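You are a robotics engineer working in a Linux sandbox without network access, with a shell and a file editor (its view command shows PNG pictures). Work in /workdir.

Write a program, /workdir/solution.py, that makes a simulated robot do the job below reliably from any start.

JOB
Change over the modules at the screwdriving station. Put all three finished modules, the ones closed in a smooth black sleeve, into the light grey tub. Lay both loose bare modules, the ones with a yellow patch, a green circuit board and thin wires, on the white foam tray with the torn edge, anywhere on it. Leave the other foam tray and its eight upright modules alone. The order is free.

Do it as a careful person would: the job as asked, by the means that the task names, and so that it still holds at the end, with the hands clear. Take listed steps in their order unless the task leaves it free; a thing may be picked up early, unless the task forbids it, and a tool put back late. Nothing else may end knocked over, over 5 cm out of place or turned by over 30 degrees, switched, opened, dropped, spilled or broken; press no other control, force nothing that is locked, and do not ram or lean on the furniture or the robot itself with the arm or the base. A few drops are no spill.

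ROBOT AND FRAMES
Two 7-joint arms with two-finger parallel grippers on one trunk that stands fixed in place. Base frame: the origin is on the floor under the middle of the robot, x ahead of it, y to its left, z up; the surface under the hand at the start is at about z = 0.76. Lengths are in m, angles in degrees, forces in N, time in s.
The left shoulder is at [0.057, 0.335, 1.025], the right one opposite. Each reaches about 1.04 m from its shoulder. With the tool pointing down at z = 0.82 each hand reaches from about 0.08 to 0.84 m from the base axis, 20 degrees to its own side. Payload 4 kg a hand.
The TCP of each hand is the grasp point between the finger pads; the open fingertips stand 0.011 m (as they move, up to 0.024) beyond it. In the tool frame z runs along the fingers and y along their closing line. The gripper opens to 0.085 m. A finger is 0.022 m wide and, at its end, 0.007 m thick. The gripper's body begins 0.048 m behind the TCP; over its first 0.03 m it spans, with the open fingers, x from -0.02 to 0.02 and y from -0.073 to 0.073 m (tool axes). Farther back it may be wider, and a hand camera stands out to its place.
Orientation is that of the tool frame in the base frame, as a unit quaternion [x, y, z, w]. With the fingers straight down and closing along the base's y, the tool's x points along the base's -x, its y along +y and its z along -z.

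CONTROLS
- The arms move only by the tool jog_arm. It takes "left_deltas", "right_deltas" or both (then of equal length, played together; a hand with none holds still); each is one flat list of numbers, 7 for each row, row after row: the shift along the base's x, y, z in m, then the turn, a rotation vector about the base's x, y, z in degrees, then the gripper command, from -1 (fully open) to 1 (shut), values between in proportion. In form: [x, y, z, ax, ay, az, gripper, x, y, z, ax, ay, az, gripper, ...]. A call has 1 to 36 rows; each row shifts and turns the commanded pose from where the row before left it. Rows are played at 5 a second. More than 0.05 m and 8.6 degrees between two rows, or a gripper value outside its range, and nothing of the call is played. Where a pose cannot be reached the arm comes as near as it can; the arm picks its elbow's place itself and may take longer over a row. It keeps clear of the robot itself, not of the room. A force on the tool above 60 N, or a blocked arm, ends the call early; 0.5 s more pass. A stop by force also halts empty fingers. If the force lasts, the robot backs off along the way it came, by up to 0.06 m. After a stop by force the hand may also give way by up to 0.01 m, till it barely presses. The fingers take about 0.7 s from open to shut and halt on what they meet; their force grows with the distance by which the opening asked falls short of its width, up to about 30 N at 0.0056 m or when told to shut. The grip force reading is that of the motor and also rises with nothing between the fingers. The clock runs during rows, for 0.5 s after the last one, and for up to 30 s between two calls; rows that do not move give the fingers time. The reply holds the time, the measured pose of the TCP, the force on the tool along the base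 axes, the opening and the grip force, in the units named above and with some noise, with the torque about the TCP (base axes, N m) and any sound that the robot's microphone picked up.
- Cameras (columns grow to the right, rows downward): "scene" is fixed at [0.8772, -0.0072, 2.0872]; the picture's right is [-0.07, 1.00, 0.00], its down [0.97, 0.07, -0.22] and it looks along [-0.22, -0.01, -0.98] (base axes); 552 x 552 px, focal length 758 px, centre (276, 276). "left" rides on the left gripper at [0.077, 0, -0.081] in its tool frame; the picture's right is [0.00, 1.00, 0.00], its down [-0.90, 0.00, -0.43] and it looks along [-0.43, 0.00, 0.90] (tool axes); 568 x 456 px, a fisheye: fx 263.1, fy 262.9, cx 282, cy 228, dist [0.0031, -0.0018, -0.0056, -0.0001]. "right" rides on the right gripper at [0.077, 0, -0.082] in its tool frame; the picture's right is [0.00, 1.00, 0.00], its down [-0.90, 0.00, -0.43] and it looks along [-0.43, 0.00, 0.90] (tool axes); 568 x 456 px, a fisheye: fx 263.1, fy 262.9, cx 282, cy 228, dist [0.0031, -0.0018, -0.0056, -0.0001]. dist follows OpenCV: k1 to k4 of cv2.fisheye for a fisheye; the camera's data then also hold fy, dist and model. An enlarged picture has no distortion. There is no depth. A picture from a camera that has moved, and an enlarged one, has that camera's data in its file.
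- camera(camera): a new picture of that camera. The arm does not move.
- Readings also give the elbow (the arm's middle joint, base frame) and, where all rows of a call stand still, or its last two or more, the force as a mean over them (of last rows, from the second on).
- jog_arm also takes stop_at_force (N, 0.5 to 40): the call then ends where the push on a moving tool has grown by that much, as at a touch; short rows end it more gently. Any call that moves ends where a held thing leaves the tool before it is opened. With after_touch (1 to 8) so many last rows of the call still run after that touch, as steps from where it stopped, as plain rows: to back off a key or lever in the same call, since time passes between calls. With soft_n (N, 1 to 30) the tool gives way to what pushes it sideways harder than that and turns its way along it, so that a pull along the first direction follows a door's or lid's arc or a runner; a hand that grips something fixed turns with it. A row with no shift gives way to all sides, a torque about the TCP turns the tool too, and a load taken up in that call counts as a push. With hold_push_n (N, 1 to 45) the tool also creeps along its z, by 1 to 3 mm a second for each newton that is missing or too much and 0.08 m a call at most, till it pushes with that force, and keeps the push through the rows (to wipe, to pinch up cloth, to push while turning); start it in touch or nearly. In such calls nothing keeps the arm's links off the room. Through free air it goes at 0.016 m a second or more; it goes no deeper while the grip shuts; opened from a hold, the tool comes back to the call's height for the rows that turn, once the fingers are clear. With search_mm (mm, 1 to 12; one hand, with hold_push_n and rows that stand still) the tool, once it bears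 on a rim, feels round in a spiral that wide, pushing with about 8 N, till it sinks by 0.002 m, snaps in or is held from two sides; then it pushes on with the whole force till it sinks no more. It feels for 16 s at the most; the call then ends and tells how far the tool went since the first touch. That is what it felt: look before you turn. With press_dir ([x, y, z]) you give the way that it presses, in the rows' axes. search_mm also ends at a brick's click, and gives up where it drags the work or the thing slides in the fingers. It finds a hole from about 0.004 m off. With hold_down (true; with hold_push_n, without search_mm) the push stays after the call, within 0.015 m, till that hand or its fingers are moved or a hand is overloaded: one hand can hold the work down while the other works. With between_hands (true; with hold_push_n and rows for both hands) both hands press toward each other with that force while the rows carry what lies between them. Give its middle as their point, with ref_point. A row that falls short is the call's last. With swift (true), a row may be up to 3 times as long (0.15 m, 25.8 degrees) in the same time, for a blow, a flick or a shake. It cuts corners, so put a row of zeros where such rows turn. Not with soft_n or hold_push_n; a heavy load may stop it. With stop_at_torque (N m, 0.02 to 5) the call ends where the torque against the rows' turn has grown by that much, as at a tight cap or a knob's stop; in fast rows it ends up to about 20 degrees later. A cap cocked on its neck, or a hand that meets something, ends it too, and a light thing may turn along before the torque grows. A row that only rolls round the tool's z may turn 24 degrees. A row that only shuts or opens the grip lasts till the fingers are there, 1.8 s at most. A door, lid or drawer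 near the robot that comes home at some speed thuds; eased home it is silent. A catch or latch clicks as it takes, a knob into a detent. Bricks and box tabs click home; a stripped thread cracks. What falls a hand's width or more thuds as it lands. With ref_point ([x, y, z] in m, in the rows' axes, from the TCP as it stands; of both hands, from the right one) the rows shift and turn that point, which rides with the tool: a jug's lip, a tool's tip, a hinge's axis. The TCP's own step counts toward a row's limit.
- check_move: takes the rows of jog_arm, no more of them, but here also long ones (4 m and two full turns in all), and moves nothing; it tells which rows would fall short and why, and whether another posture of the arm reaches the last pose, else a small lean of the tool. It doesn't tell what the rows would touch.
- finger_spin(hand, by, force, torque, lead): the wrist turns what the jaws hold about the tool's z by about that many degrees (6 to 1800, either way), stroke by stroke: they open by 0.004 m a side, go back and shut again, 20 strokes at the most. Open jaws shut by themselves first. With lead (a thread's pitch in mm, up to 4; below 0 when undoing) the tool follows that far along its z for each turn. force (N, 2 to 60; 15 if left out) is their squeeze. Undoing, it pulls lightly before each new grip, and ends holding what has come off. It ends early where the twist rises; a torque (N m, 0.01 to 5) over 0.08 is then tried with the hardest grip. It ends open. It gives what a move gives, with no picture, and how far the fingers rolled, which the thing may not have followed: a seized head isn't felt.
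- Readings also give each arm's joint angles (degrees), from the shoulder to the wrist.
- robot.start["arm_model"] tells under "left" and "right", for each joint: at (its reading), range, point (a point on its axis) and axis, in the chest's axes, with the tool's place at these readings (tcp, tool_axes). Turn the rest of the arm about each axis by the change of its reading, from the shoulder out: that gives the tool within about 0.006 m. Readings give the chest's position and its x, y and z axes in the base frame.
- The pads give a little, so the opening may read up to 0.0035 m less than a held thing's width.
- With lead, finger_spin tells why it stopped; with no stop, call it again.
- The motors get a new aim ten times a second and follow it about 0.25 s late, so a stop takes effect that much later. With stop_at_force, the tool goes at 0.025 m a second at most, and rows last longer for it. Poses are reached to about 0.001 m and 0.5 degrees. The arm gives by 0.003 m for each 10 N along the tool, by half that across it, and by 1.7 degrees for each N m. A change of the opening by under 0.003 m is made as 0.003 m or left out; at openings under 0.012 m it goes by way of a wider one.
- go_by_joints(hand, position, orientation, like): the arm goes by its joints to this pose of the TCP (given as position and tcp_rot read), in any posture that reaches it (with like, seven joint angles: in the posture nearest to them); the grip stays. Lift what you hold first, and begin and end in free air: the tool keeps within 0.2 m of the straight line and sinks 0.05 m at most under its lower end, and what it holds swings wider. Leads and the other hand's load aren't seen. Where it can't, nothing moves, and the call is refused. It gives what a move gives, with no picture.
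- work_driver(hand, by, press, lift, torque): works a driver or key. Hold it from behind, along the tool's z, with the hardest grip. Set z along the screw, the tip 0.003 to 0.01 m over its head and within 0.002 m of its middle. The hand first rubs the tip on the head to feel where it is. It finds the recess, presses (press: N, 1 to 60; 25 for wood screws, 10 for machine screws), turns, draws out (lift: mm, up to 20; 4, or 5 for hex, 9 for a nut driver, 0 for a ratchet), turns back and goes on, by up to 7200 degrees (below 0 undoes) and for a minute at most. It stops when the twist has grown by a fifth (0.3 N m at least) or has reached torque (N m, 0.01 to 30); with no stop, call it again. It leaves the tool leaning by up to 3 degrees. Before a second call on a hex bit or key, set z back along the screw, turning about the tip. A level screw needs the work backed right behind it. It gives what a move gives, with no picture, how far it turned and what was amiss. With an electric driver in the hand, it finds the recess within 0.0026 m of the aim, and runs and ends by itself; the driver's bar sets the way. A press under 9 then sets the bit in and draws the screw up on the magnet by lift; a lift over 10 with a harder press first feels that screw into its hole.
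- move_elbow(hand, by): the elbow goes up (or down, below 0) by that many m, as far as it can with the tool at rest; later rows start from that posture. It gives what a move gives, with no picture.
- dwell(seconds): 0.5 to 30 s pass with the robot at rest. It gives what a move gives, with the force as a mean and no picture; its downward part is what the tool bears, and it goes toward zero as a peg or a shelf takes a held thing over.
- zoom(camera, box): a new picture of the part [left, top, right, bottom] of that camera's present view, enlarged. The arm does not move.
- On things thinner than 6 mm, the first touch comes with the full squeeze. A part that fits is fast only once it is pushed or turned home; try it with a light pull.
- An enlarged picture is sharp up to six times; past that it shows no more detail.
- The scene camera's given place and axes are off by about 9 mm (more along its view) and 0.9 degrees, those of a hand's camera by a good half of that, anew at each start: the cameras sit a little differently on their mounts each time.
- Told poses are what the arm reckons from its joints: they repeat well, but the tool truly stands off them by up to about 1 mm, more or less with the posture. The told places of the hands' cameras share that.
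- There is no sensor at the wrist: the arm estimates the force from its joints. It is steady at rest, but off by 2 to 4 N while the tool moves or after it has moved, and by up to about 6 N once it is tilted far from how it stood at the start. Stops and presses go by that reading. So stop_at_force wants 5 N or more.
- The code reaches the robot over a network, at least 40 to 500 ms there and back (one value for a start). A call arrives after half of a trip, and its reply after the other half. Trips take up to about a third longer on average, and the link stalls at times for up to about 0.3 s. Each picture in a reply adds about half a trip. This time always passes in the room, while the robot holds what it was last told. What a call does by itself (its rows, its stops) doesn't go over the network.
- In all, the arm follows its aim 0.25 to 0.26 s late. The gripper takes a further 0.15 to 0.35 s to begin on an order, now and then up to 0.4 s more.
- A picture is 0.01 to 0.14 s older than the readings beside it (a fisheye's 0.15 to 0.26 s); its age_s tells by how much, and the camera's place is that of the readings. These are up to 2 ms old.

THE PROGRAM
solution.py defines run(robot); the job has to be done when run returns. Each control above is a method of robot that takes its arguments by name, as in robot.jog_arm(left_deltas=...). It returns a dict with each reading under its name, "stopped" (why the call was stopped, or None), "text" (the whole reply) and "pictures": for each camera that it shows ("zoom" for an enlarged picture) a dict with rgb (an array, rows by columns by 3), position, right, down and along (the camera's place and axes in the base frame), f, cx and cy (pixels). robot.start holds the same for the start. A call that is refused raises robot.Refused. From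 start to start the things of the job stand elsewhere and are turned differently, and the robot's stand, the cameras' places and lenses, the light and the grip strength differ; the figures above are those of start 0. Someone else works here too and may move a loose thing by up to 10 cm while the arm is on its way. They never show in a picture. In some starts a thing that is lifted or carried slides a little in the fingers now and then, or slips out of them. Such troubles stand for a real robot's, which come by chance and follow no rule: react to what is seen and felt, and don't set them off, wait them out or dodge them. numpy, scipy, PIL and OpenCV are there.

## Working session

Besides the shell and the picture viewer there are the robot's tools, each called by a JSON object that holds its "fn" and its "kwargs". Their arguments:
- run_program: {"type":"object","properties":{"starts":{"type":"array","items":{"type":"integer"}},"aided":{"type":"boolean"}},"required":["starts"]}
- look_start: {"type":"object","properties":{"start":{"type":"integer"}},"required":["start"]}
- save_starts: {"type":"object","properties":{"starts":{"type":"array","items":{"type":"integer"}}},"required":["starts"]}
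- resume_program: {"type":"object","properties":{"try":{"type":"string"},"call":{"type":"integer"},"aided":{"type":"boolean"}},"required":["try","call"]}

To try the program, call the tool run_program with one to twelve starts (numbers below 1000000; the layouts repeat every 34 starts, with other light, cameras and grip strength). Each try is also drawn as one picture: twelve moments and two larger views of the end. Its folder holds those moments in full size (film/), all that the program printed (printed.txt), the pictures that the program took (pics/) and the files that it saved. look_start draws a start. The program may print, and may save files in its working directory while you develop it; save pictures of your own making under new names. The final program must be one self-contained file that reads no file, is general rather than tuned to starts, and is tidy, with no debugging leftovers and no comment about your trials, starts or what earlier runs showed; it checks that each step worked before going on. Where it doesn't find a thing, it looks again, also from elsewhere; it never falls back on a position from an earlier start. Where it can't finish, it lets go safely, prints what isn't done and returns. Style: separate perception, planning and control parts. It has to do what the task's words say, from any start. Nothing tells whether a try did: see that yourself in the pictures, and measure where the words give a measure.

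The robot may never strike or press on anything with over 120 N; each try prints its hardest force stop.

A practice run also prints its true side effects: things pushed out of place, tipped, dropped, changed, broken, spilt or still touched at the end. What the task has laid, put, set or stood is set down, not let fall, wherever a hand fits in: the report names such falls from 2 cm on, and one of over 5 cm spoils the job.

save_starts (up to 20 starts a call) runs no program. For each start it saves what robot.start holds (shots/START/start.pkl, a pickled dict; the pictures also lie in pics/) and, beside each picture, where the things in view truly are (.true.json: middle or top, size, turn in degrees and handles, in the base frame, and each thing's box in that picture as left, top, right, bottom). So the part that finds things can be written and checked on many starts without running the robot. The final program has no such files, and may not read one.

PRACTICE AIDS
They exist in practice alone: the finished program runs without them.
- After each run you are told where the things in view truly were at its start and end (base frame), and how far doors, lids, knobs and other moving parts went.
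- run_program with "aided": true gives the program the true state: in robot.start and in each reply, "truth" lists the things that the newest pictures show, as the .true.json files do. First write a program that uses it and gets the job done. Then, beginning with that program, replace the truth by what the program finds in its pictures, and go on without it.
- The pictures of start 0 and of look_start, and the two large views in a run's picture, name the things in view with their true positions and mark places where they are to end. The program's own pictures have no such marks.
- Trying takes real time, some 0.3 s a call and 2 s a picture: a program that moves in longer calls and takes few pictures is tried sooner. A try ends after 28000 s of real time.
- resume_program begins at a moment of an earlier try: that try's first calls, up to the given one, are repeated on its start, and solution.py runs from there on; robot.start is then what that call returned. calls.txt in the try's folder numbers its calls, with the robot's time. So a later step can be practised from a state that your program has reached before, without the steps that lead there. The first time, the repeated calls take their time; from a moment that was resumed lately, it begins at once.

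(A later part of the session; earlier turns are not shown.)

```bash
cd /workdir; cat dev/p3_plan.py
```

```text
# ----------------------------------------------------------------------------------------------
# Planning
# ----------------------------------------------------------------------------------------------

LEANS = range(0, 47, 3)
RELEASE_PLAY = 0.004
CARRY_Z = BENCH_Z + TUB_HEIGHT + 0.011
# Places in the tub's frame (x, y, turn) at which three modules and the fingers all find room.
TUB_LAYOUT = ((0.027, 0.0, 90), (-0.0245, -0.0222, 0), (-0.0245, 0.0155, 0))
TRAY_LANES = (0.024, -0.029)


@dataclass(eq=False)
class Hold:
    """How a module sits in a hand; offset and turn are those of its frame from the TCP and the heading."""
    hand: str
    kind: str
    lean: float
    width: float
    offset: np.ndarray
    yaw: float

    def hand_pose(self, module):
        heading = wrap(module.yaw - self.yaw)
        xy = module.xy - turn(self.offset[:2], heading)
        return HandPose(np.array([*xy, module.z - self.offset[2]]), heading, self.lean)

    def module_at(self, pose):
        xy = pose.xyz[:2] + turn(self.offset[:2], pose.heading)
        return Thing(self.kind, xy, wrap(pose.heading + self.yaw), pose.xyz[2] + self.offset[2])

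    def as_seen(self, module, pose):
        """This hold, corrected by where the module is seen while the hand is at `pose`."""
        xy = turn(module.xy - pose.xyz[:2], -pose.heading)
        return replace(self, offset=np.array([*xy, self.offset[2]]), yaw=wrap(module.yaw - pose.heading))


@dataclass(eq=False)
class Move:
    """One pick and set-down. `goal` names a way of listing spots, see `spots_for`."""
    module: Thing
    hold: Hold
    pick: HandPose
    opening: float
    goal: str
    spot: Thing
    cost: float


def possible_holds(hand, kind, lean):
    """Holds across the sides and, for a sleeved module, across the ends with the pad's corner beside the pin."""
    sin, cos = np.sin(np.radians(lean)), np.cos(np.radians(lean))

    def hold(width, yaw, corner_ahead, corner_height):
        tip = fingertip(width)
        offset = np.array([tip * sin - 0.011 * cos - corner_ahead, 0.0, -tip * cos - 0.011 * sin - corner_height])
        return Hold(hand, kind, lean, width, offset, yaw)

    holds = [hold(MODULE_WIDTH, yaw, -0.011 + 0.008 * min(lean / 36, 1), 0.002) for yaw in (0, 180)]
    if kind == "sleeved" and lean >= 30:
        holds += [hold(SLEEVED_LENGTH, yaw, -0.0035, 0.0055) for yaw in (90, -90)]
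    return holds


def box_edges(boxes, spacing):
    """Points along the edges of boxes."""
    points = []
    for box, axis in product(boxes, range(3)):
        low, high = box[axis]
        line = np.linspace(low, high, int(abs(high - low) / spacing) + 2)
        points += product(*[line if k == axis else box[k] for k in range(3)])
    return np.unique(np.array(points), axis=0)


def hand_points(lean, opening):
    """Points on the hand, from the TCP, for heading 0: dense low down, sparse higher up."""
    rotation, boxes = HandPose(np.zeros(3), 0, lean).rotation, gripper_boxes(opening)
    dense, sparse = rotation.apply(box_edges(boxes, 0.004)), rotation.apply(box_edges(boxes, 0.03))
    level = dense[:, 2].min() + 0.04
    return np.vstack([dense[dense[:, 2] < level], sparse[sparse[:, 2] >= level]])


def module_points(kind):
    """Points on a module's outline at half its height."""
    low, high = BARE_SPAN if kind == "bare" else (-SLEEVED_LENGTH / 2, SLEEVED_LENGTH / 2)
    half = MODULE_HEIGHT / 2
    points = box_edges([((low, high), (-MODULE_WIDTH / 2, MODULE_WIDTH / 2), (half, half))], 0.006)
    return points if kind == "bare" else np.vstack([points, [(PIN_END, PIN_SIDE, half), (PIN_END, -PIN_SIDE, half)]])


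def placed(points, frames):
    """Points (n, 3) put into each of the level frames (x, y, z, turn): an array (frames, n, 3)."""
    x, y, z, angle = np.array(frames, float).T[:, :, None]
    c, s = np.cos(np.radians(angle)), np.sin(np.radians(angle))
    px, py, pz = points.T
    return np.stack([x + c * px - s * py, y + s * px + c * py, z + pz], axis=-1)


def distance_from(thing, points):
    """Distance of points (..., 3) from a thing, taken as solid down to the bench; below 0 inside."""
    own, height = thing.to_own(points[..., :2]), points[..., 2] - thing.z
    if thing.kind == "tub":
        wall = np.maximum(outline_distance(own, TUB_OUTSIDE), -outline_distance(own, TUB_INSIDE))
        return np.maximum(wall, height - TUB_HEIGHT)
    if thing.kind == "tray":
        return np.maximum(outline_distance(own, TRAY_OUTLINE) - 0.003, height - TRAY_HEIGHT)
    if thing.kind == "bare":
        outline = ((BARE_SPAN[1] - BARE_SPAN[0]) / 2, MODULE_WIDTH / 2, 0.002)
        return np.maximum(outline_distance(own - (np.mean(BARE_SPAN), 0), outline), height - MODULE_HEIGHT)
    radius = MODULE_HEIGHT / 2
    across = np.maximum(np.abs(own[..., 1]) - MODULE_WIDTH / 2 + radius, 0)
    body = np.maximum(np.abs(own[..., 0]) - SLEEVED_LENGTH / 2, np.hypot(across, np.maximum(height - radius, 0)) - radius)
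    pins = np.hypot(np.abs(own[..., 1]) - PIN_SIDE, np.maximum(height - radius, 0)) - 0.001
    return np.minimum(body, np.maximum(pins, np.abs(own[..., 0] - PIN_END / 2) - PIN_END / 2))


def crowding(world, points, support, wanted_gap):
    """Cost of the nearness of each set of points (sets, n, 3) to other things; infinite where they clash."""
    cost = np.zeros(len(points))
    low, high = points[..., :2].min(axis=(0, 1)) - 0.1, points[..., :2].max(axis=(0, 1)) + 0.1
    things = world.modules + [world.tub] + ([world.tray] if support < BENCH_Z + TRAY_HEIGHT / 2 else [])
    for thing in things:
        if np.all((low < thing.xy) & (thing.xy < high)):
            gap = distance_from(thing, points).min(axis=1)
            cost += np.where(gap < -0.001, np.inf, 4 * np.maximum(1 - gap / wanted_gap, 0) ** 2)
    if world.clutter is not None:
        cost += 4 * np.clip(1 - world.clutter.distance(points).min(axis=1) / 0.015, 0, 3)
    return cost


def spots_for(goal, world):
    """Where a module may be laid: a list of (xy, turn modulo 180, height, cost, about its middle)."""
    tub, tray, floor = world.tub, world.tray, BENCH_Z + TUB_FLOOR
    if goal == "layout":
        free = free_tub_places(world)[:1]
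        return [(tub.to_base((x + dx, y + dy)), tub.yaw + yaw + dyaw, floor, 60 * np.hypot(dx, dy) + abs(dyaw) / 20)
                for x, y, yaw in free for dyaw in (0, -3, 3)
                for dx, dy in product(np.arange(-3, 3.1, 0.75) / 1000, np.arange(-3, 3.1, 1) / 1000)]
    if goal in ("tub floor", "tub pile"):
        z = floor if goal == "tub floor" else floor + MODULE_HEIGHT
        return [(tub.to_base((x, y)), tub.yaw + yaw, z, 0.0 if goal == "tub floor" else 30 * np.hypot(x, y))
                for x, y, yaw in product(np.arange(-33, 34, 3) / 1000, np.arange(-21, 22, 3.5) / 1000, range(0, 180, 15))]
    if goal == "tray":
        return [(tray.to_base((x, lane + dy)), tray.yaw + yaw, BENCH_Z + TRAY_HEIGHT,
                 10 * abs(x) + 150 * abs(dy) + abs(yaw) / 15)
                for lane, dy, x, yaw in product(TRAY_LANES, (0, -0.005, 0.005), (0, -0.012, 0.012, -0.024, 0.024),
                                                (0, -15, 15, -30, 30))]
    middle = (tub.xy + tray.xy) / 2 - (0.21, 0)
    return [(middle + (x, y), yaw, BENCH_Z, 8 * np.hypot(x, y))
            for x, y, yaw in product(np.arange(-8, 5, 4) / 100, np.arange(-16, 17, 4) / 100, range(0, 180, 30))]


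def match_layout(world):
    """The free places of the tub layout, and the modules in the tub that lie on none of its places."""
    tub = world.tub
    flip = 1 if np.sin(np.radians(tub.yaw)) > 0 else -1
    outcomes = []
    for mirror in (1, -1):
        free, strays = [], [module for module in world.modules if world.in_tub(module.xy)]
        for x, y, yaw in TUB_LAYOUT:
            place = (flip * mirror * x, flip * y, yaw)
            slack = (0.008, 0.022) if yaw else (0.008, 0.006)
            here = [module for module in strays if module.kind == "sleeved"
                    and np.all(np.abs(tub.to_own(module.xy) - place[:2]) < slack)
                    and abs(wrap(module.yaw - tub.yaw - yaw, 180)) < 12]
            if here:
                strays.remove(here[0])
            else:
                free.append(place)
        outcomes.append((free, strays))
    return min(outcomes, key=lambda outcome: len(outcome[0]))


def free_tub_places(world):
    return match_layout(world)[0]


class Planner:
    """Chooses hand, hold and spot so that both ends of a move are in reach and clear of other things."""

    def __init__(self, start):
        self.shoulder = {}
        for hand in HANDS:
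            model = start["arm_model"][hand]
            joints = np.array(model["point"]) @ np.array(start["chest axes"]) + start["chest position"]
            self.shoulder[hand] = joints[1]
        self.stretch = np.linalg.norm(joints[3] - joints[1]) + np.linalg.norm(joints[5] - joints[3])
        self.wrist_to_tcp = np.linalg.norm(np.array(model["tcp"]) - model["point"][5])

    def strain(self, hand, frames, lean):
        """Cost of reaching TCP frames (x, y, z, heading), also raised to carrying height; infinite out of reach."""
        frames = np.array(frames, float)
        behind = self.wrist_to_tcp * np.array([[-np.sin(np.radians(lean)), 0, np.cos(np.radians(lean))]])
        wrist = placed(behind, frames)[:, 0] - self.shoulder[hand]
        near = np.linalg.norm(wrist, axis=1)
        spare = self.stretch - np.maximum(near, np.linalg.norm(wrist + (0, 0, 0.06), axis=1))
        outward = np.degrees(np.arctan2(wrist[:, 1], wrist[:, 0]))
        twist = np.abs(wrap(frames[:, 3] - outward))
        cost = 2 * np.maximum(1 - spare / 0.04, 0) ** 2 + (twist / 90) ** 2
        return np.where((spare < 0.007) | (near < 0.33) | (twist > 115), np.inf, cost)

    def best_spot(self, hold, goal, world):
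        """The cheapest spot for a held module and its cost, or (None, inf)."""
        middle = np.mean(BARE_SPAN) if hold.kind == "bare" else 0.0
        spots, costs = [], []
        for (xy, yaw, z, cost), flip in product(spots_for(goal, world), (0, 180)):
            spots.append(Thing(hold.kind, xy - turn((middle, 0), yaw + flip), wrap(yaw + flip), z))
            costs.append(cost)
        if not spots:
            return None, np.inf
        frames = np.array([(*pose.xyz, pose.heading) for pose in map(hold.hand_pose, spots)])
        costs = np.array(costs) + self.strain(hold.hand, frames, hold.lean)
        usable = np.flatnonzero(np.isfinite(costs))
        if len(usable):
            body = placed(module_points(hold.kind), [(*spots[k].xy, spots[k].z, spots[k].yaw) for k in usable])
            gap = {"tray": 0.008, "bench": 0.03}.get(goal, 0.003)
            costs[usable] += crowding(world, body, spots[0].z, gap)
            usable = np.flatnonzero(np.isfinite(costs))
        if not len(usable):
            return None, np.inf
        fingers = placed(hand_points(hold.lean, hold.width + 0.001), frames[usable])
        costs[usable] += crowding(world, fingers, spots[0].z, min(gap, 0.01))
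        best = int(np.argmin(costs))
        return (spots[best], costs[best]) if np.isfinite(costs[best]) else (None, np.inf)

    def best_pick(self, module, hold, others):
        """The cheapest (cost, pose, opening) for taking a module; closing fingers make up for a skewed approach."""
        skews = (0, -12, 12, -24, 24) if hold.width == MODULE_WIDTH else (0,)
        poses = [hold.hand_pose(replace(module, yaw=module.yaw + skew)) for skew in skews]
        frames = np.array([(*pose.xyz, pose.heading) for pose in poses])
        strain = self.strain(hold.hand, frames, hold.lean) + np.abs(skews) / 6
        options = [(np.inf, None, None)]
        for play, penalty in ((0.024, 0.0), (0.012, 0.7), (0.004, 2.0)) if np.isfinite(strain).any() else ():
            fingers = placed(hand_points(hold.lean, hold.width + play), frames)
            costs = strain + penalty + crowding(others, fingers, module.z, 0.005)
            options += [(cost, pose, hold.width + play) for cost, pose, skew in zip(costs, poses, skews)
                        if abs(skew) <= 1000 * play]
        return min(options, key=lambda option: option[0])

    def plan(self, modules, goal, world, hands=HANDS):
        """The cheapest move of one of the modules to the goal, or None."""
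        picks = []
        for module, hand, lean in product(modules, hands, LEANS):
            for hold in possible_holds(hand, module.kind, lean):
                cost, pose, opening = self.best_pick(module, hold, world.without(module))
                cost += abs(lean - 24) / 40 + (0 if hold.width == MODULE_WIDTH else 1)
                if np.isfinite(cost):
                    picks.append(Move(module, hold, pose, opening, goal, None, cost))
        best = None
        for move in sorted(picks, key=lambda move: move.cost):
            if best is not None and move.cost >= best.cost:
                break
            spot, cost = self.best_spot(move.hold, goal, world.without(move.module))
            if spot is not None and (best is None or move.cost + cost < best.cost):
                best = replace(move, spot=spot, cost=move.cost + cost)
        return best

    def plan_via_bench(self, modules, goal, world):
        """A move to the bench from where a second one, with another hold, reaches the goal; or None."""
        for module in modules:
            move = self.plan([module], "bench", world)
            if move is not None:
                after = replace(world, modules=world.without(module).modules + [move.spot])
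                if self.plan([move.spot], goal, after) is not None:
                    return move
        return None

    def candidates(self, world):
        """Moves (or None) in their order of preference; the sleeved modules come first, as they clear the tray."""
        sleeved, bare = ([module for module in world.of_kind(kind) if not world.is_home(module)] for kind in WANTED)
        strays = match_layout(world)[1]
        yield self.plan([module for module in strays if module.kind == "bare"], "bench", world)
        if sleeved:
            strays = [module for module in strays if module.kind == "sleeved"]
            if strays and len(sleeved) == 1:
                yield self.plan(sleeved, "tub floor", world)
            for modules in (strays, sleeved):
                yield self.plan(modules, "layout", world)
                yield self.plan_via_bench(modules, "layout", world)
            for goal in ("tub floor", "tub pile"):
                yield self.plan(sleeved, goal, world)
                yield self.plan_via_bench(sleeved, goal, world)
        yield self.plan(bare, "tray", world)
        yield self.plan_via_bench(bare, "tray", world)

    def next_move(self, world):
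        return next((move for move in self.candidates(world) if move is not None), None)
```

```bash
cd /workdir; cat dev/p4_control.py dev/p5_job.py dev/stub.py
```

```text
# ----------------------------------------------------------------------------------------------
# Control
# ----------------------------------------------------------------------------------------------

PARKED = {"left": HandPose(np.array([0.36, 0.42, 1.0]), -10, 10),
          "right": HandPose(np.array([0.36, -0.42, 1.0]), 10, 10)}
TRAVEL_Z = BENCH_Z + 0.15
ROWS_PER_CALL = 36
TOUCH_FORCE = 5.0


class Arms:
    """Moves the hands along straight lines and works the grippers."""

    def __init__(self, robot):
        self.robot, self.readings = robot, robot.start
        self.grip = dict.fromkeys(HANDS, -1.0)

    def frame(self, hand):
        return np.array(self.readings[hand + "_position"]), Rotation.from_quat(self.readings[hand + "_tcp_rot"])

    def pose(self, hand):
        xyz, rotation = self.frame(hand)
        _, closing, along = rotation.as_matrix().T
        heading = np.degrees(np.arctan2(closing[0], -closing[1]))
        return HandPose(xyz, heading, np.degrees(np.arctan2(turn(along[:2], -heading)[0], -along[2])))

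    def opening(self, hand):
        return self.readings[hand + "_grip_width"]

    def rows(self, hand, poses, step, start=None):
        """Rows through the poses, easing in and out of each leg."""
        (xyz, rotation), here, rows = self.frame(hand), start or self.pose(hand), []
        for there in poses:
            angle = np.hypot(there.heading - here.heading, there.lean - here.lean)
            count = int(1.5 * max(np.linalg.norm(there.xyz - here.xyz) / step, angle / 8)) + 1
            for k in range(1, count + 1):
                t = (k / count) ** 2 * (3 - 2 * k / count)
                pose = HandPose(here.xyz + t * (there.xyz - here.xyz), here.heading + t * (there.heading - here.heading),
                                here.lean + t * (there.lean - here.lean))
                rows.append([*(pose.xyz - xyz), *(pose.rotation * rotation.inv()).as_rotvec(degrees=True), self.grip[hand]])
                xyz, rotation = pose.xyz, pose.rotation
            here = there
        return rows

    def play(self, hand, rows, **options):
        """Plays rows; False if the robot stopped them early."""
        for first in range(0, len(rows), ROWS_PER_CALL):
            deltas = [float(value) for row in rows[first:first + ROWS_PER_CALL] for value in row]
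            self.readings = self.robot.jog_arm(**{hand + "_deltas": deltas}, **options)
            if self.readings["stopped"]:
                return False
        return True

    def is_at(self, hand, pose, tolerance):
        xyz, rotation = self.frame(hand)
        angle = np.degrees((pose.rotation * rotation.inv()).magnitude())
        return np.linalg.norm(xyz - pose.xyz) < tolerance and angle < 600 * tolerance

    def move(self, hand, *poses, step=0.045):
        """Goes through the poses and comes to rest; True if the last one was reached."""
        rest = [[0] * 6 + [self.grip[hand]]]
        return self.play(hand, self.rows(hand, poses, step) + rest) and self.is_at(hand, poses[-1], 0.005)

    def travel(self, hand, pose):
        """Takes an empty hand to a pose, above everything on the bench."""
        here = self.pose(hand)
        level = max(TRAVEL_Z, pose.xyz[2])
        over = replace(pose, xyz=np.array([*pose.xyz[:2], level]))
        way = [here.shifted(ahead=-0.03, up=TRAVEL_Z - here.xyz[2])] if here.xyz[2] < TRAVEL_Z - 0.01 else []
        over = over.shifted(ahead=-0.03) if level > pose.xyz[2] else over
        if self.move(hand, *way, over, pose):
            return True
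        return self.regroup(hand, over) and self.move(hand, pose)

    def regroup(self, hand, pose):
        """Lets the arm find another posture, high over the bench, where its joints hindered a straight move."""
        self.move(hand, self.pose(hand).shifted(ahead=-0.05, up=0.08))
        high = pose.shifted(ahead=-0.05, up=max(1.0 - pose.xyz[2], 0))
        try:
            self.readings = self.robot.go_by_joints(hand=hand, position=high.xyz.tolist(),
                                                    orientation=high.rotation.as_quat().tolist())
        except self.robot.Refused:
            return False
        return self.move(hand, pose)

    def align(self, hand, pose):
        """Takes out what error is left after a move."""
        for _ in range(2):
            if not self.is_at(hand, pose, 0.0006):
                self.move(hand, pose)

    def lower(self, hand, z, creep=0.0):
        """Sinks straight down to height z, the last `creep` slowly, until it touches; returns the height reached."""
        drop = self.frame(hand)[0][2] - z
        creep = min(creep, drop)
        steps = []
        for length, step in ((drop - creep, 0.005), (creep, 0.001)):
            count = int(np.ceil(length / step))
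            steps += [length / max(count, 1)] * count
        self.play(hand, [[0, 0, -step, 0, 0, 0, self.grip[hand]] for step in steps], stop_at_force=TOUCH_FORCE)
        return self.frame(hand)[0][2]

    def set_opening(self, hand, opening, now=True):
        """Asks for an opening; unless `now`, the fingers follow during the next move."""
        self.grip[hand] = float(np.clip(1 - 2 * opening / MAX_OPENING, -1, 1))
        if now:
            self.play(hand, [[0] * 6 + [self.grip[hand]]] * 2)

    def unfold(self):
        """Parks both hands, turned the way that unwinds their wrists until the cameras are outward."""
        for hand in HANDS:
            model, here, parked = self.robot.start["arm_model"][hand], self.pose(hand), PARKED[hand]
            unwinding = -model["at"][6] * np.sign(model["axis"][6][2])
            start = replace(here, heading=parked.heading - unwinding - wrap(parked.heading - here.heading - unwinding))
            self.play(hand, self.rows(hand, [parked], 0.045, start))
            if not self.is_at(hand, parked, 0.01):
                self.regroup(hand, parked)

    def park(self, hand):
        if not self.is_at(hand, PARKED[hand], 0.02):
            self.travel(hand, PARKED[hand])


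# ----------------------------------------------------------------------------------------------
# The job
# ----------------------------------------------------------------------------------------------

MAX_MOVES = 18


class Job:
    """Looks, plans one move, carries it out and looks again, until every module is where it belongs."""

    def __init__(self, robot):
        self.arms, self.planner = Arms(robot), Planner(robot.start)
        self.eyes = Eyes(robot)
        self.world = World()

    def survey(self):
        for hand in HANDS:
            self.arms.park(hand)
        self.world = self.eyes.survey()

    def holding(self, hold):
        return self.arms.opening(hold.hand) > 0.012

    def approach(self, move):
        """Brings the open hand over the module and plans afresh from what its camera shows; None if it is not there."""
        hand = move.hold.hand
        for _ in range(4):
            self.arms.set_opening(hand, max(move.opening, 0.06), now=False)
            over = move.pick.shifted(ahead=-0.012, up=CARRY_Z - move.module.z)
            near = np.linalg.norm(self.arms.pose(hand).xyz - over.xyz) < 0.12
            if not (self.arms.move(hand, over) if near else self.arms.travel(hand, over)):
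                return None
            self.world, _ = self.eyes.look(hand, self.world, move.module.xy)
            module = min(self.world.of_kind(move.module.kind), default=None,
                         key=lambda other: np.linalg.norm(other.xy - move.module.xy))
            if module is None or np.linalg.norm(module.xy - move.module.xy) > 0.03:
                return None
            fresh = self.planner.plan([module], move.goal, self.world, [hand])
            if fresh is None:
                return None
            settled = (np.linalg.norm(fresh.pick.xyz - move.pick.xyz) < 0.015
                       and abs(wrap(fresh.pick.heading - move.pick.heading)) < 20)
            move = fresh
            if settled:
                return move
        return None

    def pick(self, move):
        """Takes the module and lifts it to carrying height; True if the hand holds it as planned."""
        hand, hold, arms = move.hold.hand, move.hold, self.arms
        over = move.pick.shifted(up=CARRY_Z - move.module.z)
        arms.set_opening(hand, move.opening, now=False)
        if not arms.move(hand, over):
            return False
        arms.align(hand, over)
        if arms.lower(hand, move.pick.xyz[2]) < move.pick.xyz[2] + 0.0025:
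            arms.set_opening(hand, 0.0)
            LOG('grip', arms.opening(hand), hold.width)
            if abs(arms.opening(hand) - hold.width) < 0.003:
                arms.move(hand, over, step=0.015)
                return self.holding(hold)
            arms.set_opening(hand, move.opening)
        arms.move(hand, over, step=0.015)
        return False

    def carry(self, hold, pose):
        """Takes the held module, low over the bench, to above a pose; False if it was lost on the way."""
        over = replace(pose, xyz=np.array([*pose.xyz[:2], CARRY_Z - hold.offset[2]]))
        arrived = self.arms.move(hold.hand, over, step=0.03)
        return arrived and self.holding(hold)

    def set_down(self, hold, spot, leeway):
        """Lowers the module until it touches and lets go, unless it touches more than `leeway` too early."""
        hand, arms, pose = hold.hand, self.arms, hold.hand_pose(spot)
        over = pose.shifted(up=CARRY_Z - spot.z)
        arms.align(hand, over)
        touched = arms.lower(hand, pose.xyz[2] - 0.004, creep=0.009)
        LOG('touch', touched - pose.xyz[2], arms.readings['stopped'] is not None)
        down = self.holding(hold) and touched - pose.xyz[2] < leeway
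        if down:
            arms.set_opening(hand, max(arms.opening(hand), hold.width) + RELEASE_PLAY)
        here = arms.pose(hand)
        arms.move(hand, here.shifted(up=over.xyz[2] - here.xyz[2]), step=0.012)
        return down

    def place(self, move):
        """Lays the held module at the move's goal or, failing that, on the bench."""
        hold, spot, hand = move.hold, move.spot, move.hold.hand
        self.world = self.world.without(move.module)
        for goal, leeway in ((move.goal, 0.005), (move.goal, 0.008), ("bench", 0.015), ("bench", np.inf)):
            spot = self.planner.best_spot(hold, goal, self.world)[0]
            if spot is not None and self.carry(hold, hold.hand_pose(spot).shifted(ahead=-0.06)):
                self.world, held = self.eyes.look(hand, self.world, spot.xy, hold.module_at(self.arms.pose(hand)))
                if held is not None:
                    seen = hold.as_seen(held, self.arms.pose(hand))
                    LOG('hold', np.round(seen.offset - hold.offset, 4), round(wrap(seen.yaw - hold.yaw), 1))
                    hold = seen
                spot, cost = self.planner.best_spot(hold, goal, self.world)
                LOG('spot', goal, spot, cost)
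                if spot is not None and self.carry(hold, hold.hand_pose(spot)) and self.set_down(hold, spot, leeway):
                    return
            if not self.holding(hold):
                print(f"The {hold.kind} module slipped out of the {hand} hand; looking for it.")
                return

    def shortfall(self):
        """What is not done, in words."""
        homes = {"sleeved": "in the tub", "bare": "on the tray"}
        counts = {kind: sum(map(self.world.is_home, self.world.of_kind(kind))) for kind in WANTED}
        return [f"{WANTED[kind] - counts[kind]} {kind} module(s) not seen {homes[kind]}"
                for kind in WANTED if counts[kind] < WANTED[kind]]

    def work(self):
        self.arms.unfold()
        for hand in HANDS:
            self.eyes.calibrate(hand)
        self.survey()
        for hand in HANDS:
            self.arms.set_opening(hand, 0.085, now=False)
            self.arms.travel(hand, HandPose(np.array([*(self.world.tub.xy + self.world.tray.xy) / 2 - (0.16, 0), 0.96]), 0, 30))
            self.eyes.look(hand, self.world, (self.world.tub.xy + self.world.tray.xy) / 2)
            self.arms.park(hand)
        for _ in range(MAX_MOVES):
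            move = self.planner.next_move(self.world) if self.shortfall() else None
            if move is None:
                break
            LOG('move', move.module, move.hold.hand, 'lean', move.hold.lean, 'heading', round(move.pick.heading), move.goal, round(move.cost, 1), 't', self.arms.readings['time_s'])
            move = self.approach(move)
            if move is not None and self.pick(move):
                self.place(move)
            self.survey()


def run(robot):
    job = Job(robot)
    job.work()
    missing = job.shortfall()
    print("Not done: " + "; ".join(missing) if missing else "Done: three modules in the tub, two on the tray.")

import pickle, time
def LOG(*a): print(*[round(float(x),4) if isinstance(x,(float,np.floating)) else x for x in a])
Thing.__repr__=lambda s:f'{s.kind}({s.xy[0]:.4f},{s.xy[1]:.4f},{s.yaw:.1f},z{s.z:.3f})'
def from_truth(t):
    out=[]
    for x in (t['things'] if isinstance(t,dict) else t):
        n=x['name']
        if n in('finished module','sleeved module'): th=Thing('sleeved',np.array(x['centre'][:2])-turn((0.0038,0),x['yaw']),x['yaw'],x['foot_top_z'][0])
        elif n=='electronics module': th=Thing('bare',np.array(x['centre'][:2])+turn((0.0105-x['size'][0]/2,0),x['yaw']),x['yaw'],x['foot_top_z'][0])
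        elif n=='pass tub': th=Thing('tub',np.array(x['centre'][:2]),x['yaw'])
        elif n=='torn foam tray' and 'top' in x: th=Thing('tray',np.array(x['top'][:2])-turn((0.0015,0.001),x['yaw']+90),x['yaw']+90)
        else: continue
        th.raw=x; out.append(th)
    return out
class Eyes:
    def __init__(s,robot): s.robot=robot; s.n=0
    def rec(s,rep,tag,**k):
        pic=list(rep['pictures'].values())[0]; d=dict(pic); d['rgb']=cv2.imencode('.png',pic['rgb'])[1]
        pickle.dump(dict(pic=d,tag=tag,truth=rep['truth'],rep={a:b for a,b in rep.items() if a not in('pictures','truth')},**k),open(f'rec_{s.n:03d}.pkl','wb')); s.n+=1
        return from_truth(rep['truth'])
    def calibrate(s,hand): s.rec(s.robot.camera(camera=hand),'calib',hand=hand)
    def survey(s):
        rep=s.robot.camera(camera='scene'); T=s.rec(rep,'scene'); p=rep['pictures']['scene']
        P=np.array([(x,y,0.77) for x in(0.43,0.95) for y in(-0.33,0.26)])-p['position']
        uv=np.stack([P@p['right'],P@p['down']],1)/(P@p['along'])[:,None]*p['f']+(p['cx'],p['cy'])
        lo,hi=np.clip(uv.min(0),0,552),np.clip(uv.max(0),0,552); mid=(lo+hi)/2
        if s.n<5 or s.n%2:
            for a,b in product((0,1),(0,1)):
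                box=[(lo[0],mid[0])[a],(lo[1],mid[1])[b],(mid[0],hi[0])[a],(mid[1],hi[1])[b]]
                s.rec(s.robot.zoom(camera='scene',box=[int(v) for v in box]),'tile')
        w=World(); s.merge(w,T); LOG('survey',[(t,t.raw.get('tilt')) for t in w.modules],w.tub,w.tray); return w
    def merge(s,w,T):
        for t in T:
            if t.kind=='tub': w.tub=t
            if t.kind=='tray': w.tray=t
        w.modules=[t for t in T if t.kind in WANTED]
    def look(s,hand,world,focus,held=None):
        T=s.rec(s.robot.camera(camera=hand),'look',hand=hand,focus=focus,held=None if held is None else (held.kind,held.xy,held.yaw,held.z))
        w=replace(world); s.merge(w,T); h=None
        if held is not None:
            h=min(w.of_kind(held.kind),key=lambda m:np.linalg.norm(m.xy-held.xy),default=None)
            if h is not None and np.linalg.norm(h.xy-held.xy)<0.03: w=w.without(h); LOG('   held z',h.z-held.z,'tilt',h.raw['tilt'])
            else: h=None
        w.modules+=[m for m in world.modules if np.linalg.norm(m.xy-focus)>0.12 and all(np.linalg.norm(m.xy-o.xy)>0.02 for o in w.modules)]
        return w,h
```

View /workdir/start0/pics/000_scene.png

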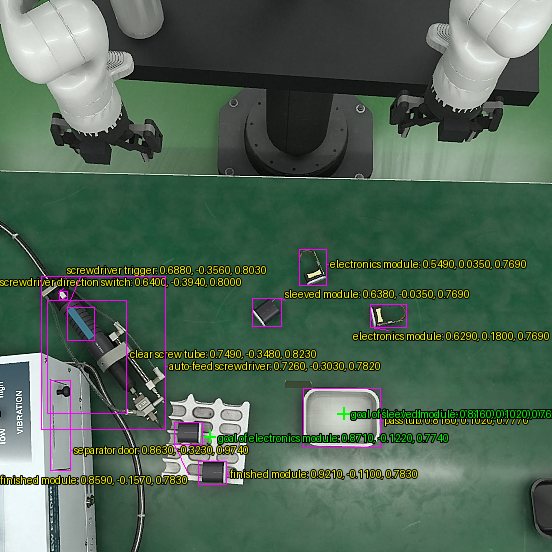

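```bash
cd /workdir; cat dev/lib0.py dev/meas.py dev/mont.py; ls runs/006_start0 | head -80; cat runs/006_start1/printed.txt | cut -c1-260 | head -70
```

```text
import numpy as np, pickle, time
from scipy.spatial.transform import Rotation as Rot
def tool_rot(az, tilt, spin=0):
    """camera outward; az heading of the lean, tilt from vertical, spin about tool z"""
    base = Rot.from_matrix(np.array([[1,0,0],[0,-1,0],[0,0,-1.]]))
    return Rot.from_euler('z',az,degrees=True)*Rot.from_euler('y',-tilt,degrees=True)*base*Rot.from_euler('z',spin,degrees=True)
class R:
    def __init__(s,robot):
        s.r=robot; s.last=robot.start; s.g={'left':-1,'right':-1}; s.n=0
    def pose(s,h): return np.array(s.last[h+'_position']),Rot.from_quat(s.last[h+'_tcp_rot'])
    def rows(s,h,p,q,step=0.04,ang=8):
        p0,q0=s.pose(h); d=np.array(p)-p0; rv=(q*q0.inv()).as_rotvec(degrees=True)
        n=max(1,int(np.ceil(max(np.linalg.norm(d)/step,np.linalg.norm(rv)/ang))))
        return [list(d/n)+list(rv/n)+[s.g[h]] for i in range(n)]
    def move(s,h,p,q,step=0.04,**k):
        rows=s.rows(h,p,q,step)
        while rows:
            s.last=s.r.jog_arm(**{h+'_deltas':[float(x) for r in rows[:36] for x in r]},**k); rows=rows[36:]
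        p1,q1=s.pose(h)
        if s.last['stopped'] or np.linalg.norm(p1-p)>0.002: print(h,'t',s.last['time_s'],'err',np.round(p1-p,4),round(np.degrees((q1*q.inv()).magnitude()),2),s.last['stopped'],s.last[h+'_joint angles'],s.last[h+'_contact_force'])
    def gbj(s,h,p,q,like=None):
        k={} if like is None else {'like':like}
        s.last=s.r.go_by_joints(hand=h,position=[float(x) for x in p],orientation=[float(x) for x in q.as_quat()],**k)
        print('gbj',s.last['time_s'],s.last[h+'_joint angles'])
    def grip(s,h,g,n=4):
        s.g[h]=g
        s.last=s.r.jog_arm(**{h+'_deltas':[0,0,0,0,0,0,g]*n}); print('grip',g,s.last[h+'_grip_width'],s.last[h+'_grip_force'],s.last['time_s'])
def proj(pic,P):
    d=np.asarray(P,float)-pic['position']; x,y,z=d@pic['right'],d@pic['down'],d@pic['along']
    if pic.get('model')=='fisheye':
        r=np.hypot(x,y); t=np.arctan2(r,z); k=pic['dist']; td=t*(1+k[0]*t**2+k[1]*t**4+k[2]*t**6+k[3]*t**8); s=td/np.maximum(r,1e-9)
        return np.stack([pic['cx']+pic['f']*x*s,pic['cy']+pic['fy']*y*s],-1)
    return np.stack([pic['cx']+pic['f']*x/z,pic['cy']+pic.get('fy',pic['f'])*y/z],-1)
def zoom_at(robot,cam,P,half):
    pic=robot.camera(camera=cam)['pictures'][cam]
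    u,v=proj(pic,P); h,w=pic['rgb'].shape[:2]; hv=half*h/w
    return robot.zoom(camera=cam,box=[int(max(0,u-half)),int(max(0,v-hv)),int(min(w,u+half)),int(min(h,v+hv))])
def truth(rep,keys=('module','pass tub','foam')):
    t=rep.get('truth'); t=t['things'] if isinstance(t,dict) else t
    for x in t or []:
        if any(k in x['name'] for k in keys): print('   T',{k:v for k,v in x.items() if k!='box'})
def gcmd(w): return 1-2*w/0.085
def tip(w): return 0.024-0.0572+np.sqrt(0.0572**2-(w/2-0.0052)**2)
def tcp_for(q,low,w):
    """TCP such that the middle of the fingertip edge is over low[:2] and its lowest corner at low[2]"""
    M=q.as_matrix(); p=np.array(low,float)-M[:,2]*tip(w); p[2]+=0.011*abs(M[2,0]); return p
def T(robot,name,near=None):
    t=robot.camera(camera='scene')['truth']; t=t['things'] if isinstance(t,dict) else t
    for x in t:
        if any(k in x['name'] for k in name) and 'centre' in x: print('   T',x['name'],x['centre'],x['yaw'],x['tilt'],x['foot_top_z'])
def dirv(a): return np.array([np.cos(np.radians(a)),np.sin(np.radians(a)),0])
import sys,json,numpy as np,cv2
sys.path.insert(0,'dev')
from lib0 import proj
def load(f):
    d=json.load(open(f+'.json')); d={k:(np.array(v) if isinstance(v,list) else v) for k,v in d.items()}; d['rgb']=cv2.imread(f+'.png'); return d
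def ortho(p,c,yaw,z,half,res,grid):
    n=int(2*half/res); a=(np.arange(n)-n/2+.5)*res; U,V=np.meshgrid(a,-a); y=np.radians(yaw)
    P=np.stack([c[0]+U*np.cos(y)-V*np.sin(y),c[1]+U*np.sin(y)+V*np.cos(y),0*U+z],-1)
    uv=(proj(p,P)-.5).astype(np.float32); im=cv2.remap(p['rgb'],uv[...,0],uv[...,1],cv2.INTER_CUBIC)
    for g in np.arange(-int(half/grid),int(half/grid)+1)*grid:
        k=int(round(g/res+n/2)); 
        for j in range(0,n,8):
            if 0<=k<n: im[j,k]=(0,0,255); im[k,j]=(0,0,255)
        cv2.putText(im,str(round(g*1000)),(k-8,12),0,.4,(0,255,255)); cv2.putText(im,str(round(-g*1000)),(2,k+4),0,.4,(0,255,255))
    return im
def hit(p,u,v,z):
    d=p['along']+p['right']*(u-p['cx'])/p['f']+p['down']*(v-p['cy'])/p['f']; return p['position']+d*(z-p['position'][2])/d[2]
R='runs/002_start0/pics/'
a,b,c=load(R+'001_zoom'),load(R+'002_zoom'),load(R+'003_zoom')
ims=[ortho(a,hit(a,265,296,.774),-1,.774,.08,.0002,.01),ortho(b,hit(b,273,302,.795),-87,.795,.08,.0002,.01),
 ortho(c,hit(c,156,414,.772),132,.772,.04,.0001,.005),ortho(c,hit(c,400,232,.775),-154,.775,.06,.00015,.005)]
print(hit(a,265,296,.774),hit(b,273,302,.795),hit(c,156,414,.772),hit(c,400,232,.775))
ims=[cv2.resize(i,(800,800)) for i in ims]
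cv2.imwrite('pics/a.png',np.vstack([np.hstack(ims[:2]),np.hstack(ims[2:])]))
import sys
from PIL import Image
out=sys.argv[1]; cols=int(sys.argv[2]); ims=[Image.open(f).convert('RGB') for f in sys.argv[3:]]
w=max(i.width for i in ims); h=max(i.height for i in ims)
W=Image.new('RGB',(w*cols,h*((len(ims)+cols-1)//cols)))
for k,i in enumerate(ims): W.paste(i,(w*(k%cols),h*(k//cols)))
W.save(out)
calls.txt
film
film.png
pics
printed.txt
rec_000.pkl
rec_001.pkl
rec_002.pkl
rec_003.pkl
rec_004.pkl
rec_005.pkl
rec_006.pkl
rec_007.pkl
rec_008.pkl
rec_009.pkl
rec_010.pkl
rec_011.pkl
rec_012.pkl
rec_013.pkl
rec_014.pkl
rec_015.pkl
rec_016.pkl
rec_017.pkl
rec_018.pkl
rec_019.pkl
rec_020.pkl
rec_021.pkl
rec_022.pkl
rec_023.pkl
rec_024.pkl
rec_025.pkl
rec_026.pkl
rec_027.pkl
rec_028.pkl
rec_029.pkl
rec_030.pkl
rec_031.pkl
rec_032.pkl
rec_033.pkl
rec_034.pkl
rec_035.pkl
rec_036.pkl
rec_037.pkl
solution.py
survey [(sleeved(0.7733,-0.2512,-95.0,z0.774), 0), (sleeved(0.8413,-0.2122,-95.0,z0.774), 0), (sleeved(0.6425,-0.0952,-48.0,z0.760), 0), (bare(0.4693,0.0239,102.0,z0.760), 0), (bare(0.5170,-0.0566,-1.0,z0.760), 0)] tub(0.7650,0.0080,-95.0,z0.760) tray(0.7884,-
move sleeved(0.6425,-0.0952,-48.0,z0.760) left lean 24 heading -48 layout 0.2 t 37.0
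grip 0.0352 0.0354
   held z -0.0005 tilt 1
hold [ 0.0007 -0.0005  0.    ] 0.2
spot layout sleeved(0.7671,0.0319,-5.0,z0.764) 0.2379
touch 0.0007 True
survey [(sleeved(0.7733,-0.2512,-95.0,z0.774), 0), (sleeved(0.8413,-0.2122,-95.0,z0.774), 0), (sleeved(0.7682,0.0334,-6.0,z0.764), 0), (bare(0.4693,0.0239,102.0,z0.760), 0), (bare(0.5170,-0.0566,-1.0,z0.760), 0)] tub(0.7650,0.0090,-95.0,z0.760) tray(0.7884,-0.
move sleeved(0.7733,-0.2512,-95.0,z0.774) right lean 33 heading -5 layout 5.4 t 71.2
grip 0.0388 0.039
   held z 0.0007 tilt 0
hold [ 0.001  -0.0007  0.    ] -0.0
spot layout sleeved(0.7819,-0.0178,-95.0,z0.764) 4.0525
touch -0.0004 False
survey [(sleeved(0.7813,-0.0192,-94.0,z0.764), 0), (sleeved(0.8413,-0.2122,-95.0,z0.774), 0), (sleeved(0.7642,0.0369,2.0,z0.764), 0), (bare(0.4693,0.0239,102.0,z0.760), 0), (bare(0.5170,-0.0566,-1.0,z0.760), 0)] tub(0.7620,0.0070,-93.0,z0.760) tray(0.7884,-0.2
move sleeved(0.8413,-0.2122,-95.0,z0.774) right lean 30 heading -5 layout 1.9 t 111.1
grip 0.0388 0.039
   held z -0.0019 tilt 0
hold [-0.0005 -0.0005  0.    ] 0.3
spot bench sleeved(0.5652,-0.1479,-60.0,z0.760) 0.3444
touch 0.002 True
survey [(sleeved(0.7813,-0.0192,-94.0,z0.764), 0), (sleeved(0.5651,-0.1477,-60.0,z0.760), 0), (sleeved(0.7642,0.0369,2.0,z0.764), 0), (bare(0.4693,0.0239,102.0,z0.760), 0), (bare(0.5170,-0.0566,-1.0,z0.760), 0)] tub(0.7620,0.0070,-93.0,z0.760) tray(0.7884,-0.2
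move sleeved(0.5651,-0.1477,-60.0,z0.760) right lean 30 heading 30 layout 1.9 t 150.9
grip 0.0392 0.039
   held z -0.002 tilt 5
hold [ 0.0018 -0.0004  0.    ] 0.9
spot bench sleeved(0.5652,-0.1479,-60.0,z0.760) 0.3419
touch 0.0007 True
survey [(sleeved(0.7813,-0.0192,-94.0,z0.764), 0), (sleeved(0.5641,-0.1487,-60.0,z0.760), 0), (sleeved(0.7642,0.0369,2.0,z0.764), 0), (bare(0.4693,0.0239,102.0,z0.760), 0), (bare(0.5170,-0.0566,-1.0,z0.760), 0)] tub(0.7620,0.0070,-93.0,z0.760) tray(0.7884,-0.2
move sleeved(0.5641,-0.1487,-60.0,z0.760) right lean 30 heading 30 layout 1.9 t 190.6
grip 0.0392 0.039
   held z -0.0024 tilt 6
hold [ 0.0004 -0.0006  0.    ] 1.1
spot bench sleeved(0.5652,-0.1479,-60.0,z0.760) 0.341
touch 0.0014 True
survey [(sleeved(0.7813,-0.0192,-94.0,z0.764), 0), (sleeved(0.5650,-0.1477,-59.0,z0.760), 0), (sleeved(0.7642,0.0369,2.0,z0.764), 0), (bare(0.4693,0.0239,102.0,z0.760), 0), (bare(0.5170,-0.0566,-1.0,z0.760), 0)] tub(0.7620,0.0070,-93.0,z0.760) tray(0.7884,-0.2
move sleeved(0.5650,-0.1477,-59.0,z0.760) right lean 30 heading 31 layout 1.9 t 231.2
grip 0.0392 0.039
   held z -0.0019 tilt 8
hold [ 0.0011 -0.0005  0.    ] 0.9
spot bench sleeved(0.5652,-0.1479,-60.0,z0.760) 0.3418
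touch 0.001 True
survey [(sleeved(0.7813,-0.0192,-94.0,z0.764), 0), (sleeved(0.5630,-0.1487,-59.0,z0.760), 0), (sleeved(0.7642,0.0369,2.0,z0.764), 0), (bare(0.4693,0.0239,102.0,z0.760), 0), (bare(0.5170,-0.0566,-1.0,z0.760), 0)] tub(0.7620,0.0070,-93.0,z0.760) tray(0.7884,-0.2
move sleeved(0.5630,-0.1487,-59.0,z0.760) right lean 30 heading 31 layout 1.9 t 269.8
grip 0.0388 0.039
   held z -0.0017 tilt 7
hold [ 0.002  -0.0002  0.    ] -0.1
spot bench sleeved(0.5652,-0.1479,-60.0,z0.760) 0.3472
touch 0.0007 True
survey [(sleeved(0.7813,-0.0192,-94.0,z0.764), 0), (sleeved(0.5640,-0.1487,-59.0,z0.760), 0), (sleeved(0.7642,0.0369,2.0,z0.764), 0), (bare(0.4693,0.0239,102.0,z0.760), 0), (bare(0.5170,-0.0566,-1.0,z0.760), 0)] tub(0.7620,0.0070,-93.0,z0.760) tray(0.7884,-0.2
move sleeved(0.5640,-0.1487,-59.0,z0.760) right lean 30 heading 31 layout 1.9 t 312.3
grip 0.0392 0.039
   held z -0.0021 tilt 2
hold [ 0.0013 -0.0007  0.    ] 0.3
spot bench sleeved(0.5652,-0.1479,-60.0,z0.760) 0.3447
touch 0.0014 True
survey [(sleeved(0.7813,-0.0192,-94.0,z0.764), 0), (sleeved(0.5641,-0.1487,-60.0,z0.760), 0), (sleeved(0.7642,0.0369,2.0,z0.764), 0), (bare(0.4693,0.0239,102.0,z0.760), 0), (bare(0.5170,-0.0566,-1.0,z0.760), 0)] tub(0.7620,0.0070,-93.0,z0.760) tray(0.7884,-0.2
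move sleeved(0.5641,-0.1487,-60.0,z0.760) right lean 30 heading 30 layout 1.9 t 351.2
grip 0.0392 0.039
   held z -0.0012 tilt 4
hold [ 0.0021 -0.0007  0.    ] 1.1
spot bench sleeved(0.5652,-0.1479,-60.0,z0.760) 0.341
touch 0.0006 True
survey [(sleeved(0.7813,-0.0192,-94.0,z0.764), 0), (sleeved(0.5642,-0.1487,-61.0,z0.760), 0), (sleeved(0.7642,0.0369,2.0,z0.764), 0), (bare(0.4693,0.0239,102.0,z0.760), 0), (bare(0.5170,-0.0566,-1.0,z0.760), 0)] tub(0.7620,0.0070,-93.0,z0.760) tray(0.7884,-0.2
move sleeved(0.5642,-0.1487,-61.0,z0.760) right lean 30 heading 29 layout 1.9 t 393.3
grip 0.0392 0.039
   held z -0.0021 tilt 3
hold [ 0.0018 -0.0004  0.    ] 0.9
spot bench sleeved(0.5652,-0.1479,-60.0,z0.760) 0.3418
touch 0.001 True
```

```bash
cd /workdir; cat > dev/recs.py <<'E'
import pickle,glob,cv2,numpy as np
def load(f):
    r=pickle.load(open(f,'rb')); r['pic']['rgb']=cv2.imdecode(r['pic']['rgb'],1); r['file']=f; return r
def recs(run,tags=None):
    for f in sorted(glob.glob(f'/workdir/runs/{run}/rec_*.pkl')):
        r=load(f)
        if tags is None or r['tag'] in tags: yield r
def sheet(ims,cols,out,size=None):
    ims=[np.ascontiguousarray(i if i.ndim==3 else np.dstack([i]*3)).astype(np.uint8) for i in ims]
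    if size: ims=[cv2.resize(i,size,interpolation=cv2.INTER_AREA if i.shape[1]>size[0] else cv2.INTER_CUBIC) for i in ims]
    h=max(i.shape[0] for i in ims); w=max(i.shape[1] for i in ims)
    W=np.zeros((h*((len(ims)+cols-1)//cols),w*cols,3),np.uint8)
    for k,i in enumerate(ims): W[h*(k//cols):h*(k//cols)+i.shape[0],w*(k%cols):w*(k%cols)+i.shape[1]]=i
    cv2.imwrite(out,W[...,::-1])
E
cd dev; python -c "
from recs import *
ims=[]
for s in (0,1,2,3,10,11):
    for r in recs(f'006_start{s}',['calib']): ims.append(r['pic']['rgb'])
sheet(ims,4,'../pics/a.png',(426,342))
ims=[r['pic']['rgb'] for r in recs('006_start2',['look'])]
print(len(ims)); sheet(ims[:12],3,'../pics/b.png')
print({k:v for k,v in r['pic'].items() if k!='rgb'}); print(r['rep'])
"
```

```text
13
{'position': array([ 0.4205, -0.4092,  1.0951]), 'right': array([ 0.1733, -0.9848,  0.0029]), 'down': array([-0.949 , -0.1662,  0.2681]), 'along': array([-0.2637, -0.0493, -0.9633]), 'f': 263.1, 'cx': 282.0, 'cy': 228.0, 'fy': 262.9, 'dist': array([ 0.0031, -0.0018, -0.0056, -0.0001]), 'model': 'fisheye', 'age_s': 0.197}
{'stopped': None, 'text': 'taken', 'taken': ''}
```

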